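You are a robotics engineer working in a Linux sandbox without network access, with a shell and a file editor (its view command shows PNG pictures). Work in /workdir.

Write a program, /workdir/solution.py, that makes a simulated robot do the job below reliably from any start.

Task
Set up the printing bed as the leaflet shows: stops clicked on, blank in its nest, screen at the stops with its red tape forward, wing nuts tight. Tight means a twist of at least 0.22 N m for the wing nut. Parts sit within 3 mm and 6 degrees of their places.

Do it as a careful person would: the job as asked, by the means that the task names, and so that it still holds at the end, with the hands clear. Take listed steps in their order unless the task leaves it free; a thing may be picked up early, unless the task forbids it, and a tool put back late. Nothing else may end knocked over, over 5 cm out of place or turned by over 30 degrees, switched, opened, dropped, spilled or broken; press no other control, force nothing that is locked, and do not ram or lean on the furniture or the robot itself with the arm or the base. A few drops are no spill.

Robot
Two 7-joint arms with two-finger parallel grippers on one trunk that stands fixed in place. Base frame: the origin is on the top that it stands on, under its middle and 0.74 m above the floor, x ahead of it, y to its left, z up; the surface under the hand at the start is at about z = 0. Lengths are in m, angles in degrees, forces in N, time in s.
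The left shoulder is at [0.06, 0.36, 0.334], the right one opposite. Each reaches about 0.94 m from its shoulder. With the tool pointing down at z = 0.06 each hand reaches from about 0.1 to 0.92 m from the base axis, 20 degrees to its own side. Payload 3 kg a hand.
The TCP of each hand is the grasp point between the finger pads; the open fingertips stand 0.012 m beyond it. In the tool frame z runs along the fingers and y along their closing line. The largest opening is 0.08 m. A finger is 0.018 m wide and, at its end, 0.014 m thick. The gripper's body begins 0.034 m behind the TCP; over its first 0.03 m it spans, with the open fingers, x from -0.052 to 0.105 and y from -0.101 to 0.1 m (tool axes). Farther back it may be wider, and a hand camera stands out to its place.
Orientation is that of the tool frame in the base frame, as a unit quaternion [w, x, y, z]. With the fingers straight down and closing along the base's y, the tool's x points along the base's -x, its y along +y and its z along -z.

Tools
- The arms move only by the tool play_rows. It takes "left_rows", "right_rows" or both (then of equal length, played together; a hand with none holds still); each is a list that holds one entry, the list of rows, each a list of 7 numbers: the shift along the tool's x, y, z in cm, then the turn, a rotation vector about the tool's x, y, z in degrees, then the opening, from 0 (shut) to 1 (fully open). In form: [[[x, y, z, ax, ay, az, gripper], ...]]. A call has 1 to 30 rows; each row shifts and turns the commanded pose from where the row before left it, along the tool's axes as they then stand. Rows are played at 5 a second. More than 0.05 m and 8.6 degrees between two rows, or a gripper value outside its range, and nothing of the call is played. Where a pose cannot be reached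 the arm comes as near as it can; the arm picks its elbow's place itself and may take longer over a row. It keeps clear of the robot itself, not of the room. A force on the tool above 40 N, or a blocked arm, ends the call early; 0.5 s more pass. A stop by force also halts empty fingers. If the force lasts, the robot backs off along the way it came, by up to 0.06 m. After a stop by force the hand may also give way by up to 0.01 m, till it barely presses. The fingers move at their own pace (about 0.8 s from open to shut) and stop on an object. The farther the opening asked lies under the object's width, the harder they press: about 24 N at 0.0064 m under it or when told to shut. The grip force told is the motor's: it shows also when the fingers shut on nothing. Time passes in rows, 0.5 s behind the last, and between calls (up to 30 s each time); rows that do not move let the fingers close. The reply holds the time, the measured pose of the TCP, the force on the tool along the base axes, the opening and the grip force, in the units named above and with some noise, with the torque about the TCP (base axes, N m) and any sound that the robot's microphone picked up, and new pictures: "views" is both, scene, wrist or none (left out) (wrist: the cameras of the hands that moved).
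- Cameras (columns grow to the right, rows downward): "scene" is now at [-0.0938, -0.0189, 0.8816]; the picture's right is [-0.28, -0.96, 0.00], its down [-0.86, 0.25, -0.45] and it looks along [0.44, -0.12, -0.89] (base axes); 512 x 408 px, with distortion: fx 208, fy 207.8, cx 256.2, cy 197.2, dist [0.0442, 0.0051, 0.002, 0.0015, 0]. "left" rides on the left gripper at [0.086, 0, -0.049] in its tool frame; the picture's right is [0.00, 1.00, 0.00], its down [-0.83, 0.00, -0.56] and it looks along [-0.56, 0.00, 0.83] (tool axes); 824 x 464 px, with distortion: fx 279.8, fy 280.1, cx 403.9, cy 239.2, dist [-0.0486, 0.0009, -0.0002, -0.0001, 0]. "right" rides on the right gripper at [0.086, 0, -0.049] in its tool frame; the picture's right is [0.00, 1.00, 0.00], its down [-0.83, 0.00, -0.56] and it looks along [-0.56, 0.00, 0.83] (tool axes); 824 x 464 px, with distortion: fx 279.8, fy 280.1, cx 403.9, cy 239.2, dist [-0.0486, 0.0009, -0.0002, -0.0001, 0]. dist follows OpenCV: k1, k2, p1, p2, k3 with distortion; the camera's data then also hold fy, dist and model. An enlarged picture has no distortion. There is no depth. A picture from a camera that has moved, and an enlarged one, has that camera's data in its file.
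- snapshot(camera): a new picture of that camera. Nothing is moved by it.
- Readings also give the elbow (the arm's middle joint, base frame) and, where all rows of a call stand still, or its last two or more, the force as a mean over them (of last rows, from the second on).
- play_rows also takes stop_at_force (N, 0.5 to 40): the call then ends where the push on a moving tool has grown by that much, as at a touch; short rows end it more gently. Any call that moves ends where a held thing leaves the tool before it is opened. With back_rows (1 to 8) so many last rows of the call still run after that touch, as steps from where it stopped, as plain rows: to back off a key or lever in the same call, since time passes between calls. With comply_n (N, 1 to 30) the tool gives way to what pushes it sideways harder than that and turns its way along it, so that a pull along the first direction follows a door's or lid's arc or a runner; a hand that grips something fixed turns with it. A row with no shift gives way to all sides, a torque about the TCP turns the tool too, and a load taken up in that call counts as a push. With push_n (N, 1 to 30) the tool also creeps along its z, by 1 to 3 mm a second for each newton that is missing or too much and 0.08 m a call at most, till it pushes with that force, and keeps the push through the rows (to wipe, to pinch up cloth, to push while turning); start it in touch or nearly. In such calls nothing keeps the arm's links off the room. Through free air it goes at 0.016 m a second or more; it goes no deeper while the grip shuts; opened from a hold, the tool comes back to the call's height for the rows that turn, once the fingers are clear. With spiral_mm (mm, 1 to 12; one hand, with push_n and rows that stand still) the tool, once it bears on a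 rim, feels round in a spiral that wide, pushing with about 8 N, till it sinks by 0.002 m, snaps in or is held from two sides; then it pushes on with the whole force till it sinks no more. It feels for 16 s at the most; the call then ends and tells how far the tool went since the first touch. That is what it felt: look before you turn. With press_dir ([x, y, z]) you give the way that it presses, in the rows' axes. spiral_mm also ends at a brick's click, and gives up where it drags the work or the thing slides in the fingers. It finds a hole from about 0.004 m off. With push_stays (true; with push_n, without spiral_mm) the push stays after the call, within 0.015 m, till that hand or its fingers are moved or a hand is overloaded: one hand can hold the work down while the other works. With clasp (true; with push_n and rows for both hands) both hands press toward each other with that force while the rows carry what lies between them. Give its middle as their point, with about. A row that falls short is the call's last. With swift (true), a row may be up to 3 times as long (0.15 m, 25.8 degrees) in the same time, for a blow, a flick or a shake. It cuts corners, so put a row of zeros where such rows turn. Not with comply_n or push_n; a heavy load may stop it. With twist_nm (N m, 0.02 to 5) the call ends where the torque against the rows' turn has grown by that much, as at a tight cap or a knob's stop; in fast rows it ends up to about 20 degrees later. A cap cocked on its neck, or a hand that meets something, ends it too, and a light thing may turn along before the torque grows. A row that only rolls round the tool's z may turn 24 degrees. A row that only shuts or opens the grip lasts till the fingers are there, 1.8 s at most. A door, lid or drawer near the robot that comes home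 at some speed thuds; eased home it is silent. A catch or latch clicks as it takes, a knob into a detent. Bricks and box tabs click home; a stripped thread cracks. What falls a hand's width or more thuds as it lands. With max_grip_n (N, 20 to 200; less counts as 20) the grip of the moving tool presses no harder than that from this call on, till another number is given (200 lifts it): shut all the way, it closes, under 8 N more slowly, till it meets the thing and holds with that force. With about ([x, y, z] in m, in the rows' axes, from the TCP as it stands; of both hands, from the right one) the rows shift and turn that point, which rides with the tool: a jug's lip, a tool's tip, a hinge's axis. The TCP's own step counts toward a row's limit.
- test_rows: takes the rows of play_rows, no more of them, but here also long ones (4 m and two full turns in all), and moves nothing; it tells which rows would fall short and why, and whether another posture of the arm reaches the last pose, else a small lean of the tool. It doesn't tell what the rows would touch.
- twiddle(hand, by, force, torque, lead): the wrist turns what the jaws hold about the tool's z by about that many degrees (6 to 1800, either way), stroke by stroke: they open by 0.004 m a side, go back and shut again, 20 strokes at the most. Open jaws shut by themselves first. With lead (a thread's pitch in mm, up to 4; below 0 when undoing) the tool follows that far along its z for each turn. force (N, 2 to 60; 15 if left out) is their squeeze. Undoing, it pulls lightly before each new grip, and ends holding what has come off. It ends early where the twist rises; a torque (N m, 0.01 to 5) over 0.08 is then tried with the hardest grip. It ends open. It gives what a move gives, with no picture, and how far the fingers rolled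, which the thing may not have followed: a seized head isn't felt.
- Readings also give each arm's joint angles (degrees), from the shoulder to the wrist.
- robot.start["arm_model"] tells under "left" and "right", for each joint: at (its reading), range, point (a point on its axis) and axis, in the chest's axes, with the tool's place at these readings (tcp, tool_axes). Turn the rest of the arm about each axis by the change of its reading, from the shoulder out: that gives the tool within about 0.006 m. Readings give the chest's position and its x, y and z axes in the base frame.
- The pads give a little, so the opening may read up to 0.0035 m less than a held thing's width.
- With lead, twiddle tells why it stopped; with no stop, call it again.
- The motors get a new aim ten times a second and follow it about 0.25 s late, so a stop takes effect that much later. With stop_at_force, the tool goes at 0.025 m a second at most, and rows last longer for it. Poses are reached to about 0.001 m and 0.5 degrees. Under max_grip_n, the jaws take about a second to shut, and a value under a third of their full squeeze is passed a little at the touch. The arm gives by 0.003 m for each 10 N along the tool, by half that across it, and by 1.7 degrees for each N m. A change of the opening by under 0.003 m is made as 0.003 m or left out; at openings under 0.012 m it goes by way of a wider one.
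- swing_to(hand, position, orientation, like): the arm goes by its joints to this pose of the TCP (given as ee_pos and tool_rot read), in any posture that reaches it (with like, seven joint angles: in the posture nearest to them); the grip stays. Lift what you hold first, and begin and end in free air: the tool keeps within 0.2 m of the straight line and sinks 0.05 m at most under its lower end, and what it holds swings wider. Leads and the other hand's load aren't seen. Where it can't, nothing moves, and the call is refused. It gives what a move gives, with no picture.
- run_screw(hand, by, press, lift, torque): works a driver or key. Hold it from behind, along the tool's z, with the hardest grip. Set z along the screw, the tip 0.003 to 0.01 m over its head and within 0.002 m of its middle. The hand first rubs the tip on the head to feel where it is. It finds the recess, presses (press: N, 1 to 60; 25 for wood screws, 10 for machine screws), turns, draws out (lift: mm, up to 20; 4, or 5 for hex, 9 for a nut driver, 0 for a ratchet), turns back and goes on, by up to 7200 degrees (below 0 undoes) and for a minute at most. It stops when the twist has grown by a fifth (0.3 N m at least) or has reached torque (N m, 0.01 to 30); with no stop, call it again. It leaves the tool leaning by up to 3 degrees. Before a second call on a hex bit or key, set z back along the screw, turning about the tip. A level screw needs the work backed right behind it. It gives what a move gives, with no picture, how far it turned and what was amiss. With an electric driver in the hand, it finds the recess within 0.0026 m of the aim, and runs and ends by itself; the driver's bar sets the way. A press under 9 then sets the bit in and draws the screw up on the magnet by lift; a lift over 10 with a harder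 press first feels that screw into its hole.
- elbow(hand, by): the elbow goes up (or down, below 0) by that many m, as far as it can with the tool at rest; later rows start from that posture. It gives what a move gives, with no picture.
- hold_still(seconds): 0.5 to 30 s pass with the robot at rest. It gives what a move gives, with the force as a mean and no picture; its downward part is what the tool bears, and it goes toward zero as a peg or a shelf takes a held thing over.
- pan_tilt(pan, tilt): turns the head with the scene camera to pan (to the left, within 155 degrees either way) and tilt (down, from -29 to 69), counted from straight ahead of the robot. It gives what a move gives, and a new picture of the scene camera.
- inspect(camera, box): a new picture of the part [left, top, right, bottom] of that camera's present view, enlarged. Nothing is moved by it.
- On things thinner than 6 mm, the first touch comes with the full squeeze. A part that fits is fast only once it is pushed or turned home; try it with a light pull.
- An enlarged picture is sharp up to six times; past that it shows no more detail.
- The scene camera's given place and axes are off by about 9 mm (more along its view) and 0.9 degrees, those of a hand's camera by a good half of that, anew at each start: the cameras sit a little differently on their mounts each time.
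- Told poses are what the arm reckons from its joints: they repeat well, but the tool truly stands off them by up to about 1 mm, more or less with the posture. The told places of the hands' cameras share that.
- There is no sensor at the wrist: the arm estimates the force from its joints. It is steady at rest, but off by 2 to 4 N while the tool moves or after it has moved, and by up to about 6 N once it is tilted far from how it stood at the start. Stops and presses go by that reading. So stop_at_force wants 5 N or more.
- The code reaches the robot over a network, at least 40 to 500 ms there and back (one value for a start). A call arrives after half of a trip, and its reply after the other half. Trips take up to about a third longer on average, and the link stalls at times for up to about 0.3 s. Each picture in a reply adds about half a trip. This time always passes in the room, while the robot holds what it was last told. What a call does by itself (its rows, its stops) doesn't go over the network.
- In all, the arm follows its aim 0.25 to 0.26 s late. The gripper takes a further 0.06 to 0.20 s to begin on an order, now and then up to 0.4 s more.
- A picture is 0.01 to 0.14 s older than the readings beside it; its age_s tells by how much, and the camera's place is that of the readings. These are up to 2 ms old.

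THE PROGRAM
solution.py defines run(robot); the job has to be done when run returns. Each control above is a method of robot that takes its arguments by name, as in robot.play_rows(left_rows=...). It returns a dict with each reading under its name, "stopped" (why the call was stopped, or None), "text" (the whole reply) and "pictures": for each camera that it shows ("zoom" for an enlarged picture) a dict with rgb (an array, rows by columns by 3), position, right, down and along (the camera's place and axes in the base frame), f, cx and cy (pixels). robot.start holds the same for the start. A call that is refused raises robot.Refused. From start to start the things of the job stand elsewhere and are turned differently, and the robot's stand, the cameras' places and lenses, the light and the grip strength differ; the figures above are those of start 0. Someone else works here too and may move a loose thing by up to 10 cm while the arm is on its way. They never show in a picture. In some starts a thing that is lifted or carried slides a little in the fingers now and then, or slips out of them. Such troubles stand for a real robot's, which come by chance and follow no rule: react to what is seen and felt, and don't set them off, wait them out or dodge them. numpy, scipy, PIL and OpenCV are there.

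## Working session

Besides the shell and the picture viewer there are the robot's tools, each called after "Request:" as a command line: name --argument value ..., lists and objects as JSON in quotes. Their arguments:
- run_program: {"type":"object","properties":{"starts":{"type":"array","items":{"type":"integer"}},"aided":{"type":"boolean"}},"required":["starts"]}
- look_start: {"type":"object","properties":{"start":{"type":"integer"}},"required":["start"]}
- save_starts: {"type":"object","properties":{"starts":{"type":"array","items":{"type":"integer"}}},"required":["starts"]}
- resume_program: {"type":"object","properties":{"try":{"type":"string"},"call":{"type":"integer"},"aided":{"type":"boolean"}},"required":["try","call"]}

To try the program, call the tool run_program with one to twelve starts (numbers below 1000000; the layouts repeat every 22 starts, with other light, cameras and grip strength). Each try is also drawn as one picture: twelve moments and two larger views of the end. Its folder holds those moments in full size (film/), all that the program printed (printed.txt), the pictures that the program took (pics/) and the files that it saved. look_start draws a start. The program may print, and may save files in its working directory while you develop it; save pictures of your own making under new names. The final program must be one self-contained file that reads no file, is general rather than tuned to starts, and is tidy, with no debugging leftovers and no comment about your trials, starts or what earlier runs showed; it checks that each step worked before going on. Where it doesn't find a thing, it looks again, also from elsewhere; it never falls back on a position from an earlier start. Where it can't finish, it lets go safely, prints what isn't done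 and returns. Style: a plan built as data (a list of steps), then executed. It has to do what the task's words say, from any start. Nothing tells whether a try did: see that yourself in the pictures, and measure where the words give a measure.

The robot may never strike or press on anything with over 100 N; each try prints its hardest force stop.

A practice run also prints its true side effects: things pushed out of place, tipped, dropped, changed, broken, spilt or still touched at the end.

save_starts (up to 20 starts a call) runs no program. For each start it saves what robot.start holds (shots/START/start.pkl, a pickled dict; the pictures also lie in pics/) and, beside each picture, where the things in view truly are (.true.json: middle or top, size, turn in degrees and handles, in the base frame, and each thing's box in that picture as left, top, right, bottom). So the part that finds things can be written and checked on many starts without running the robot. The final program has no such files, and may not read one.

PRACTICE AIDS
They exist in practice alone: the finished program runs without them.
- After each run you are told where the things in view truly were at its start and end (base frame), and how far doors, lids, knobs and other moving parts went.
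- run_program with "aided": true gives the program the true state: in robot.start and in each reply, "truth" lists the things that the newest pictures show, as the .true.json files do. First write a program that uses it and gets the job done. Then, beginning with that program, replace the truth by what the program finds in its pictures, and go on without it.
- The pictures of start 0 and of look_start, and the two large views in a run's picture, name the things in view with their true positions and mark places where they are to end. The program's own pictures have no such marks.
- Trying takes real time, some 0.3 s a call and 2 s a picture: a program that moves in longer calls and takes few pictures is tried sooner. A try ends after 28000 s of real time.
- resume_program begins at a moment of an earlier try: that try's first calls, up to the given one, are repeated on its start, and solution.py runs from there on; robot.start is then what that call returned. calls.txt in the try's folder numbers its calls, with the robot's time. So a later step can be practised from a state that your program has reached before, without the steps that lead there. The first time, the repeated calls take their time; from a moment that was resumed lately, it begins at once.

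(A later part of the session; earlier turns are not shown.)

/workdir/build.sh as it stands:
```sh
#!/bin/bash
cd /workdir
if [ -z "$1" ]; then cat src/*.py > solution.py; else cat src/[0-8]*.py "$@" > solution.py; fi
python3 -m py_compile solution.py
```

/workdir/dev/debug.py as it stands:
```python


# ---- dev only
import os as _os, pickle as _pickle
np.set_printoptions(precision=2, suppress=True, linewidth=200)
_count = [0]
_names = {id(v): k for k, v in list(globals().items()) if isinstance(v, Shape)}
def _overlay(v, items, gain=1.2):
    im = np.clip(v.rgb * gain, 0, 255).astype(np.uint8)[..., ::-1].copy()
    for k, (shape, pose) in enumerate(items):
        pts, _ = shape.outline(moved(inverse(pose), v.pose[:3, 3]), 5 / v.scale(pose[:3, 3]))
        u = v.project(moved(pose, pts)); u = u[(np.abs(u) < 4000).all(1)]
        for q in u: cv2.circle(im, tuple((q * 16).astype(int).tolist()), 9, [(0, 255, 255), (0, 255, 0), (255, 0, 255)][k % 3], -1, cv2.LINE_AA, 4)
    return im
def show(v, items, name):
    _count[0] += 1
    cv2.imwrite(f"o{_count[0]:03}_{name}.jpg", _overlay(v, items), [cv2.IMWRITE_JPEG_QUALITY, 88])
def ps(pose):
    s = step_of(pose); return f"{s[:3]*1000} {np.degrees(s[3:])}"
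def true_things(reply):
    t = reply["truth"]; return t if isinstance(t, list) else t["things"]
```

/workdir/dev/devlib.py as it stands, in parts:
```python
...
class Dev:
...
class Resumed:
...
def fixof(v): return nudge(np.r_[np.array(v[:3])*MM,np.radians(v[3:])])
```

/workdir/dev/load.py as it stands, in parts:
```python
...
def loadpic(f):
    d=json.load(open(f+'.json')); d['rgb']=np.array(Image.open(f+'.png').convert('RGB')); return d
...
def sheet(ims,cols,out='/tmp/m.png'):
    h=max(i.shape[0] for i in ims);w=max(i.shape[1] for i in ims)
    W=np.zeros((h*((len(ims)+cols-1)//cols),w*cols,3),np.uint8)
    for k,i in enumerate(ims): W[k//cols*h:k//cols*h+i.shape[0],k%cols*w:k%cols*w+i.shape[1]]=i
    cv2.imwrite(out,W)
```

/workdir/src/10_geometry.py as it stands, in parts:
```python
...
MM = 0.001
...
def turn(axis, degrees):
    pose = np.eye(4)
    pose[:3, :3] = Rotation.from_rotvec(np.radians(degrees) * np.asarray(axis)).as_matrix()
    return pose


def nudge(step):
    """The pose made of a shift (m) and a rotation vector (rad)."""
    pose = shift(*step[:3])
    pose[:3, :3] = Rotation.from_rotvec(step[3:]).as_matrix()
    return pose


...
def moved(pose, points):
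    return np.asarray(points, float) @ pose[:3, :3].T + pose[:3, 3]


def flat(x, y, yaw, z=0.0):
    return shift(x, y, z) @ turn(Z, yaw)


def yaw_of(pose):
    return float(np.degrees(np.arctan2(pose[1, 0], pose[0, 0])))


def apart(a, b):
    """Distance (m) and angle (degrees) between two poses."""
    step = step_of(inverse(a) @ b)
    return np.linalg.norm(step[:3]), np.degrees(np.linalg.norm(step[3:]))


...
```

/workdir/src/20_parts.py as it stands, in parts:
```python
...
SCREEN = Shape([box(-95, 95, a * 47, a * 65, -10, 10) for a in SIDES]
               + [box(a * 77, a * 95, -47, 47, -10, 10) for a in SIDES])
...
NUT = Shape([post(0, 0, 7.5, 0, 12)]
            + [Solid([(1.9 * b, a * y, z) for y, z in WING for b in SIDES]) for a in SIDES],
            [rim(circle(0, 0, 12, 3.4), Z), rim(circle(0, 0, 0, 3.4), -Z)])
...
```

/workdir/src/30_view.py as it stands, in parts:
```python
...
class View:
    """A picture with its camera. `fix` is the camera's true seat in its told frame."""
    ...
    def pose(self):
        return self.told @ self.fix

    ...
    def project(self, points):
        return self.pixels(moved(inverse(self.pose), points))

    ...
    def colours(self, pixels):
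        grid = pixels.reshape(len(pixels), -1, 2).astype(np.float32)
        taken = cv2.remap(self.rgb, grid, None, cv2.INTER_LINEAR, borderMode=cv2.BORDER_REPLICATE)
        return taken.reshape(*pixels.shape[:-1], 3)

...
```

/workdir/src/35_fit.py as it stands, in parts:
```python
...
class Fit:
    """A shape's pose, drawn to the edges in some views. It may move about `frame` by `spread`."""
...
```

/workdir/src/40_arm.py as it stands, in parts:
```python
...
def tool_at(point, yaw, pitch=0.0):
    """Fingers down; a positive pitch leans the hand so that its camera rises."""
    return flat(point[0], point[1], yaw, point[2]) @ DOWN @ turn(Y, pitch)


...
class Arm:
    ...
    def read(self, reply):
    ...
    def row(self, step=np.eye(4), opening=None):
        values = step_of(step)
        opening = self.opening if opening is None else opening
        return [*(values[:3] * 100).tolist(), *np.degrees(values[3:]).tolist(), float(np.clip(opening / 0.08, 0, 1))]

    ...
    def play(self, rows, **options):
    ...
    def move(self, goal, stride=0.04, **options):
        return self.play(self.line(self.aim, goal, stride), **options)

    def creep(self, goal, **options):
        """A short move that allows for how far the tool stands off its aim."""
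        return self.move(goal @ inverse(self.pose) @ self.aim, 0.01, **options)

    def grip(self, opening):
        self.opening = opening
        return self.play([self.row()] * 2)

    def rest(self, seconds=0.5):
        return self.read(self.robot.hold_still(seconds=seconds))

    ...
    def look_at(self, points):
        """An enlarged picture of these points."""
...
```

View /tmp/m.png

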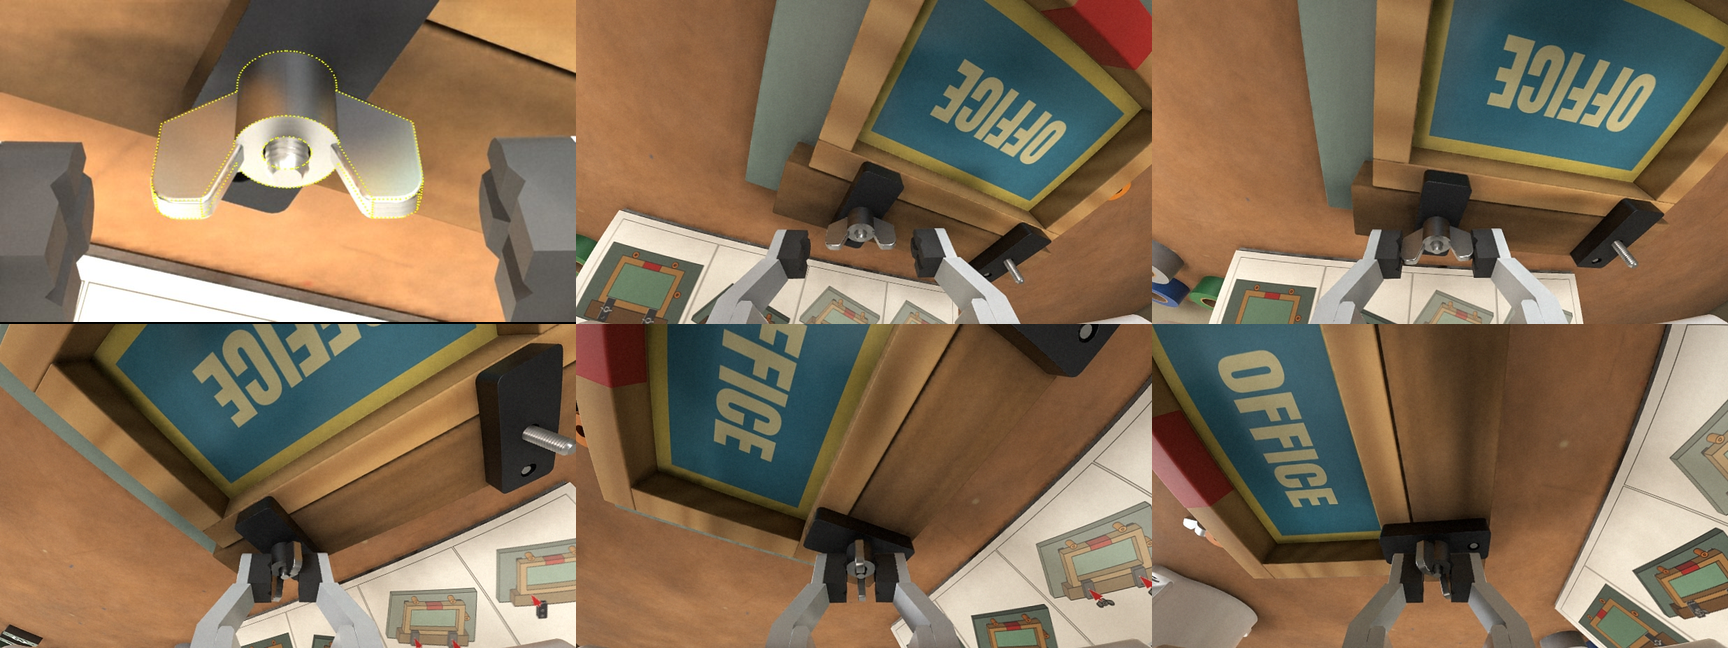

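```bash
cd /workdir; tail -1 runs/016_start0/calls.txt; cat > dev/x5.py <<'EOF'
def run(robot):
    robot=Resumed(robot); d=Dev(robot); L,R=d.L,d.R
    R.fix=fixof([-1.67,-0.09,-2.76,-0.14,0.24,0.06]); a=R; a.opening=0
    def state():
        r=robot.snapshot(camera='right'); T=true_things(r); return [(t['centre'],t['yaw']) for t in T if t['name'] in('printing bed',) or t['name']=='wing nut' and t['centre'][2]>0.03]
    def tq(n=12):
        T=[]
        for k in range(n): a.read(robot.hold_still(seconds=0.5)); T.append(a.torque)
        return np.mean(T,0),np.std(T,0)[2]
    print(state(),np.degrees(a.joints))
    a.grip(0.024); print('open',tq(20)); a.grip(0); print('shut',tq(20),a.width); y0=yaw_of(a.pose)
    for k in range(14):
        r=a.play([a.row(turn(Z,5))]); h=[l for l in r['text'].split('\n') if 'heard' in l]; print(5*k+5,round((y0-yaw_of(a.pose))%360,1),tq(),a.force.round(1),a.width,state(),h)
EOF
./build.sh dev/debug.py dev/devlib.py dev/x5.py
```

```text
324 578.5 s snapshot
```

Request:
resume_program --try "runs/016_start0" --call 324 --aided true

```text
start 0: the program ran to its end; ended at 843 s after 243 calls; force stops 0; side effects: sp nut is still touched; picture: runs/017_start0/film.png
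truly, at the start (base frame, m): printing bed middle [0.355, -0.13, 0.037], turned -90.0 degrees; sign blank middle [0.248, 0.138, 0.015], turned -63.0 degrees; printing screen middle [0.423, -0.454, 0.01], turned -95.0 degrees; clamp strap middle [0.163, -0.073, 0.005], turned -144.0 degrees; clamp strap middle [0.477, 0.141, 0.005], turned -77.0 degrees; register stop middle [0.221, 0.015, 0.01], turned -12.0 degrees; register stop middle [0.355, 0.099, 0.01], turned 99.0 degrees; register stop middle [0.482, 0.203, 0.01], turned -82.0 degrees; wing nut middle [0.202, -0.206, 0.008], turned -52.0 degrees; wing nut middle [0.298, -0.373, 0.008], turned 17.0 degrees; printing leaflet middle [0.655, -0.19, 0.133], turned -88.0 degrees; reflective tape roll middle [0.62, -0.55, 0.013], turned 180.0 degrees; reflective tape roll middle [0.7, -0.48, 0.013], turned 180.0 degrees; reflective tape roll middle [0.61, -0.67, 0.013], turned 180.0 degrees; reflective tape roll middle [0.72, -0.6, 0.013], turned 180.0 degrees
truly, at the end (base frame, m): printing bed middle [0.352, -0.129, 0.037], turned -92.0 degrees; printing screen middle [0.339, -0.131, 0.038], turned -92.0 degrees; clamp strap middle [0.419, -0.071, 0.053], turned -92.0 degrees; clamp strap middle [0.415, -0.191, 0.053], turned -92.0 degrees; register stop middle [0.343, -0.024, 0.031], turned -11.0 degrees; register stop middle [0.267, -0.066, 0.032], turned 94.0 degrees; register stop middle [0.263, -0.186, 0.031], turned -98.0 degrees; wing nut middle [0.202, -0.206, 0.008], turned -52.0 degrees; wing nut middle [0.415, -0.191, 0.068], turned 62.0 degrees; printing leaflet middle [0.655, -0.19, 0.133], turned -88.0 degrees; wooden block middle [0.248, 0.138, 0.006], turned -63.0 degrees; reflective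 tape roll middle [0.7, -0.48, 0.013], turned 180.0 degrees; reflective tape roll middle [0.62, -0.55, 0.013], turned 180.0 degrees
, 0.068], 111.0)] [ 77.3  13.4 -44.9 155.1  32.1  17.6  97.6]
open (array([0.09, 0.05, 0.  ]), np.float64(0.007745966692414835))
shut (array([0.08, 0.02, 0.09]), np.float64(0.032074132879939245)) 0.0132
5 5.2 (array([ 0.08, -0.01,  0.21]), np.float64(0.029154759474226504)) [ 2.6 -1.7 -2.1] 0.0132 [([0.353, -0.13, 0.037], -91.0), ([0.418, -0.191, 0.068], 106.0)] []
10 10.3 (array([0.04, 0.05, 0.2 ]), np.float64(0.043108390521258554)) [ 4.3 -2.8 -1.7] 0.0133 [([0.353, -0.13, 0.037], -91.0), ([0.418, -0.191, 0.068], 101.0)] []
15 14.8 (array([-0.03,  0.06,  0.11]), np.float64(0.04251633672941365)) [ 3.8 -1.8 -1.2] 0.0133 [([0.353, -0.13, 0.037], -91.0), ([0.417, -0.191, 0.068], 96.0)] []
20 19.8 (array([0.08, 0.16, 0.36]), np.float64(0.047842333648024406)) [ 4.2 -2.3 -0.5] 0.0133 [([0.353, -0.13, 0.037], -91.0), ([0.417, -0.191, 0.068], 92.0)] []
25 25.1 (array([-0.07,  0.03,  0.36]), np.float64(0.03448026810929533)) [ 2.7 -5.4  0.4] 0.0133 [([0.353, -0.13, 0.037], -91.0), ([0.417, -0.191, 0.068], 87.0)] []
30 29.6 (array([-0.01, -0.03,  0.2 ]), np.float64(0.05446711546122731)) [ 2.2 -4.1 -1.2] 0.0133 [([0.352, -0.13, 0.037], -91.0), ([0.417, -0.191, 0.068], 83.0)] []
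35 34.9 (array([0.1 , 0.09, 0.55]), np.float64(0.06576473218982953)) [ 0.2 -3.4  0.6] 0.0135 [([0.352, -0.13, 0.037], -91.0), ([0.417, -0.191, 0.068], 78.0)] []
40 39.4 (array([-0.12,  0.09,  0.31]), np.float64(0.07099980438157714)) [-2.1 -3.9 -0.3] 0.0137 [([0.352, -0.13, 0.037], -92.0), ([0.416, -0.192, 0.068], 74.0)] []
45 44.6 (array([-0.06,  0.09,  0.46]), np.float64(0.050470013099089064)) [-1.9 -4.3  0.8] 0.0138 [([0.352, -0.129, 0.037], -92.0), ([0.416, -0.192, 0.068], 69.0)] []
50 49.3 (array([-0.03, -0.03,  0.46]), np.float64(0.04985395337048675)) [-5.  -5.2  1.4] 0.0141 [([0.351, -0.129, 0.037], -92.0), ([0.415, -0.192, 0.068], 65.0)] []
55 50.0 (array([-0.05, -0.06,  0.33]), np.float64(0.05035292113340264)) [-4.7 -5.   1.1] 0.0137 [([0.352, -0.129, 0.037], -92.0), ([0.415, -0.192, 0.068], 64.0)] []
60 50.0 (array([-0.04, -0.06,  0.29]), np.float64(0.04810289896553937)) [-4.4 -4.9  1. ] 0.0135 [([0.352, -0.129, 0.037], -92.0), ([0.415, -0.192, 0.068], 63.0)] []
65 50.1 (array([-0.06, -0.05,  0.25]), np.float64(0.05073761479962923)) [-4.3 -4.9  0.9] 0.0133 [([0.352, -0.129, 0.037], -92.0), ([0.415, -0.191, 0.068], 62.0)] []
70 50.3 (array([-0.02, -0.08,  0.28]), np.float64(0.03519785346990479)) [-4.2 -4.9  0.9] 0.0133 [([0.352, -0.129, 0.037], -92.0), ([0.415, -0.191, 0.068], 62.0)] []
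```

```bash
cd /workdir; tail -1 runs/017_start0/calls.txt; cat > dev/x5.py <<'EOF'
def run(robot):
    robot=Resumed(robot); d=Dev(robot); L,R=d.L,d.R
    R.fix=fixof([-1.67,-0.09,-2.76,-0.14,0.24,0.06]); a=R; a.opening=0
    def state():
        r=robot.snapshot(camera='right'); T=true_things(r); return [(t['centre'],t['yaw']) for t in T if t['name'] in('printing bed',) or t['name']=='wing nut' and t['centre'][2]>0.03]
    def tq(n=4):
        T=[]
        for k in range(n): a.read(robot.hold_still(seconds=0.5)); T.append(a.torque)
        return np.mean(T,0)[2].round(2)
    a.grip(0.05); a.play([a.row(turn(Z,-20))]*10); a.rest(); print(state(),np.degrees(a.joints),yaw_of(a.pose))
    nut=flat(0.415,-0.191,62+90,0.058)
    v=a.look_at(moved(nut,NUT.corners*1.5)); f=Fit([v],NUT,nut,np.array([.003,.003,.001,0,0,.2])); print(f.quality,ps(f.pose)); nut=f.pose; show(v,[(NUT,nut)],'n')
    g=min([nut@tool_at((0,0,0.019),y) for y in (90,-90)],key=lambda g:apart(g,a.pose)[1]); print(yaw_of(g),yaw_of(a.pose))
    a.move(g); a.creep(g); a.creep(g)
    print('open',tq(),np.degrees(a.joints)); a.grip(0); print('shut',tq(),a.width,state()); y0=yaw_of(a.pose)
    for k in range(20):
        r=a.play([a.row(turn(Z,7))]); h=[l for l in r['text'].split('\n') if 'heard' in l]; print(7*k+7,round((y0-yaw_of(a.pose))%360,1),tq(),a.force.round(1),a.width,state(),h)
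EOF
./build.sh dev/debug.py dev/devlib.py dev/x5.py
```

```text
567 843.3 s snapshot
```

Request:
resume_program --try "runs/017_start0" --call 567 --aided true

```text
start 0: the program ran to its end; ended at 983 s after 142 calls; force stops 0; side effects: sp nut is still touched; picture: runs/018_start0/film.png
truly, at the start (base frame, m): printing bed middle [0.355, -0.13, 0.037], turned -90.0 degrees; sign blank middle [0.248, 0.138, 0.015], turned -63.0 degrees; printing screen middle [0.423, -0.454, 0.01], turned -95.0 degrees; clamp strap middle [0.163, -0.073, 0.005], turned -144.0 degrees; clamp strap middle [0.477, 0.141, 0.005], turned -77.0 degrees; register stop middle [0.221, 0.015, 0.01], turned -12.0 degrees; register stop middle [0.355, 0.099, 0.01], turned 99.0 degrees; register stop middle [0.482, 0.203, 0.01], turned -82.0 degrees; wing nut middle [0.202, -0.206, 0.008], turned -52.0 degrees; wing nut middle [0.298, -0.373, 0.008], turned 17.0 degrees; printing leaflet middle [0.655, -0.19, 0.133], turned -88.0 degrees; reflective tape roll middle [0.62, -0.55, 0.013], turned 180.0 degrees; reflective tape roll middle [0.7, -0.48, 0.013], turned 180.0 degrees; reflective tape roll middle [0.61, -0.67, 0.013], turned 180.0 degrees; reflective tape roll middle [0.72, -0.6, 0.013], turned 180.0 degrees
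truly, at the end (base frame, m): printing bed middle [0.35, -0.116, 0.037], turned -94.0 degrees; printing screen middle [0.338, -0.118, 0.038], turned -94.0 degrees; clamp strap middle [0.42, -0.062, 0.053], turned -93.0 degrees; clamp strap middle [0.411, -0.18, 0.053], turned -94.0 degrees; register stop middle [0.345, -0.011, 0.031], turned -13.0 degrees; register stop middle [0.268, -0.051, 0.032], turned 92.0 degrees; register stop middle [0.259, -0.17, 0.031], turned -100.0 degrees; wing nut middle [0.202, -0.206, 0.008], turned -52.0 degrees; wing nut middle [0.412, -0.181, 0.068], turned 20.0 degrees; printing leaflet middle [0.655, -0.19, 0.133], turned -88.0 degrees; wooden block middle [0.248, 0.138, 0.006], turned -63.0 degrees; reflective tape roll middle [0.7, -0.48, 0.013], turned 180.0 degrees; reflective tape roll middle [0.62, -0.55, 0.013], turned 180.0 degrees
2, -0.129, 0.037], -92.0), ([0.415, -0.191, 0.068], 62.0)] [110.7  41.5 -72.9 149.9  71.4  41.9 -77.1] -125.84407882545257
0.6062057467313761 [ 415.08 -191.96   57.89] [  0.     0.   152.44]
-117.56238613661712 -125.84407882545257
open 0.04 [109.9  39.7 -72.2 150.3  70.9  40.4 -85.6]
shut 0.06 0.0139 [([0.352, -0.129, 0.037], -92.0), ([0.415, -0.191, 0.068], 62.0)]
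7 6.9 0.06 [ 0.4 -0.2 -0.2] 0.0139 [([0.352, -0.129, 0.037], -92.0), ([0.415, -0.191, 0.068], 62.0)] []
14 14.0 -0.11 [-0.3 -1.  -1. ] 0.0135 [([0.352, -0.129, 0.037], -92.0), ([0.415, -0.191, 0.068], 62.0)] []
21 21.1 0.15 [ 0.2 -0.1 -0.6] 0.0132 [([0.352, -0.129, 0.037], -92.0), ([0.415, -0.191, 0.068], 62.0)] []
28 27.5 0.41 [ 0.9  0.3 -0.4] 0.0133 [([0.352, -0.129, 0.037], -92.0), ([0.415, -0.191, 0.068], 62.0)] []
35 33.7 0.59 [ 0.2 -2.  -0.5] 0.0149 [([0.352, -0.129, 0.037], -92.0), ([0.415, -0.191, 0.068], 60.0)] []
42 40.5 0.77 [ 1.2  0.6 -1.1] 0.0169 [([0.352, -0.129, 0.037], -92.0), ([0.415, -0.191, 0.068], 58.0)] []
49 47.5 0.82 [-0.3 -1.  -0.8] 0.0181 [([0.352, -0.129, 0.037], -92.0), ([0.415, -0.191, 0.068], 53.0)] []
56 54.0 0.71 [-0.6 -1.4 -2.1] 0.0193 [([0.352, -0.129, 0.037], -92.0), ([0.415, -0.191, 0.068], 48.0)] []
63 61.0 0.74 [-0.1 -2.2 -1.8] 0.0204 [([0.352, -0.129, 0.037], -92.0), ([0.415, -0.192, 0.068], 43.0)] []
70 67.7 1.03 [-0.3 -2.  -2.1] 0.0211 [([0.351, -0.129, 0.037], -92.0), ([0.415, -0.192, 0.068], 38.0)] []
77 74.6 0.95 [-0.8 -2.3 -0.6] 0.0223 [([0.351, -0.129, 0.037], -93.0), ([0.414, -0.192, 0.068], 32.0)] []
84 81.4 0.84 [-2.  -2.7  0.2] 0.0232 [([0.351, -0.128, 0.037], -93.0), ([0.414, -0.192, 0.068], 27.0)] []
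91 88.3 1.05 [-4.4 -1.6  1.4] 0.0246 [([0.351, -0.128, 0.037], -94.0), ([0.413, -0.192, 0.068], 22.0)] []
98 97.1 0.37 [ 5.  -2.1 -0.2] 0.0221 [([0.35, -0.127, 0.037], -95.0), ([0.41, -0.193, 0.068], 19.0)] []
105 104.5 0.29 [ 5.8 -4.7 -0.6] 0.0228 [([0.349, -0.127, 0.037], -96.0), ([0.409, -0.193, 0.068], 18.0)] []
112 111.7 0.32 [ 4.4 -9.2 -1. ] 0.0234 [([0.348, -0.126, 0.037], -96.0), ([0.408, -0.192, 0.068], 18.0)] []
119 118.7 0.32 [ 2.1 -9.4 -1.1] 0.0236 [([0.347, -0.124, 0.037], -96.0), ([0.407, -0.191, 0.068], 18.0)] []
126 126.0 0.05 [ -0.4 -10.4   1.1] 0.0238 [([0.347, -0.124, 0.037], -96.0), ([0.407, -0.19, 0.068], 18.0)] []
133 132.9 0.3 [ -0.7 -11.7   1.7] 0.0236 [([0.347, -0.122, 0.037], -96.0), ([0.407, -0.188, 0.068], 18.0)] []
140 140.2 0.17 [ -0.1 -10.1   0.4] 0.0 [([0.35, -0.116, 0.037], -94.0), ([0.412, -0.181, 0.068], 20.0)] []
```

```bash
cd /workdir
python3 - <<'EOF'
import pickle
s=pickle.load(open('/workdir/shots/0/start.pkl','rb'))
print(s['arm_model']['right']['range'], s['arm_model']['left']['range'])
print([ (k, type(v).__name__) for k,v in s.items()])
EOF
cat > dev/t_tape.py <<'EOF'
exec(open('/workdir/dev/load.py').read())
import glob
fs=sorted(glob.glob('/workdir/runs/013_start0/pics/*right.json'))
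ims=[]
for f in fs:
    v=View(loadpic(f[:-5]),nudge(np.r_[np.array([-1.67,-0.09,-2.76])*MM,np.radians([-0.14,0.24,0.06])]))
    if abs(v.pose[1,3]+0.45)<0.12 and v.pose[2,3]<0.2:
        r=Fit([v],SCREEN,flat(0.423,-0.454,-95,0.01)); print(f,r.quality)
        for z in (0.01,-0.009):
            g=np.stack(np.meshgrid(np.arange(-100,100,.25),np.arange(70,-70,-.25)),-1)*MM
            P=np.concatenate([g,np.full((*g.shape[:2],1),z)],-1)
            im=v.colours(v.project(moved(r.pose,P)))[...,::-1].clip(0,255).astype(np.uint8).copy()
            for k in range(0,800,40): im[::4,k]=255
            for k in range(0,560,40): im[k,::4]=255
            ims.append(im)
        break
sheet(ims,2)
EOF
python3 dev/t_tape.py
```

```text
[[-164.0, 164.0], [-99.0, 99.0], [-164.0, 164.0], [6.0, 174.0], [-164.0, 164.0], [-33.0, 179.0], [-209.0, 119.0]] [[-164.0, 164.0], [-99.0, 99.0], [-164.0, 164.0], [6.0, 174.0], [-164.0, 164.0], [-33.0, 179.0], [-209.0, 119.0]]
[('stopped', 'NoneType'), ('text', 'str'), ('time_s', 'float'), ('left_ee_pos', 'list'), ('left_tool_rot', 'list'), ('left_wrist_force', 'list'), ('left_wrist_torque', 'list'), ('left_gripper_width', 'float'), ('left_finger_force', 'float'), ('left_joint angles', 'list'), ('left_elbow', 'list'), ('right_ee_pos', 'list'), ('right_tool_rot', 'list'), ('right_wrist_force', 'list'), ('right_wrist_torque', 'list'), ('right_gripper_width', 'float'), ('right_finger_force', 'float'), ('right_joint angles', 'list'), ('right_elbow', 'list'), ('chest position', 'list'), ('chest axes', 'list'), ('head pan, tilt', 'list'), ('pictures', 'dict'), ('arm_model', 'dict')]
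/workdir/runs/013_start0/pics/155_right.json 0.6418125062110808
```

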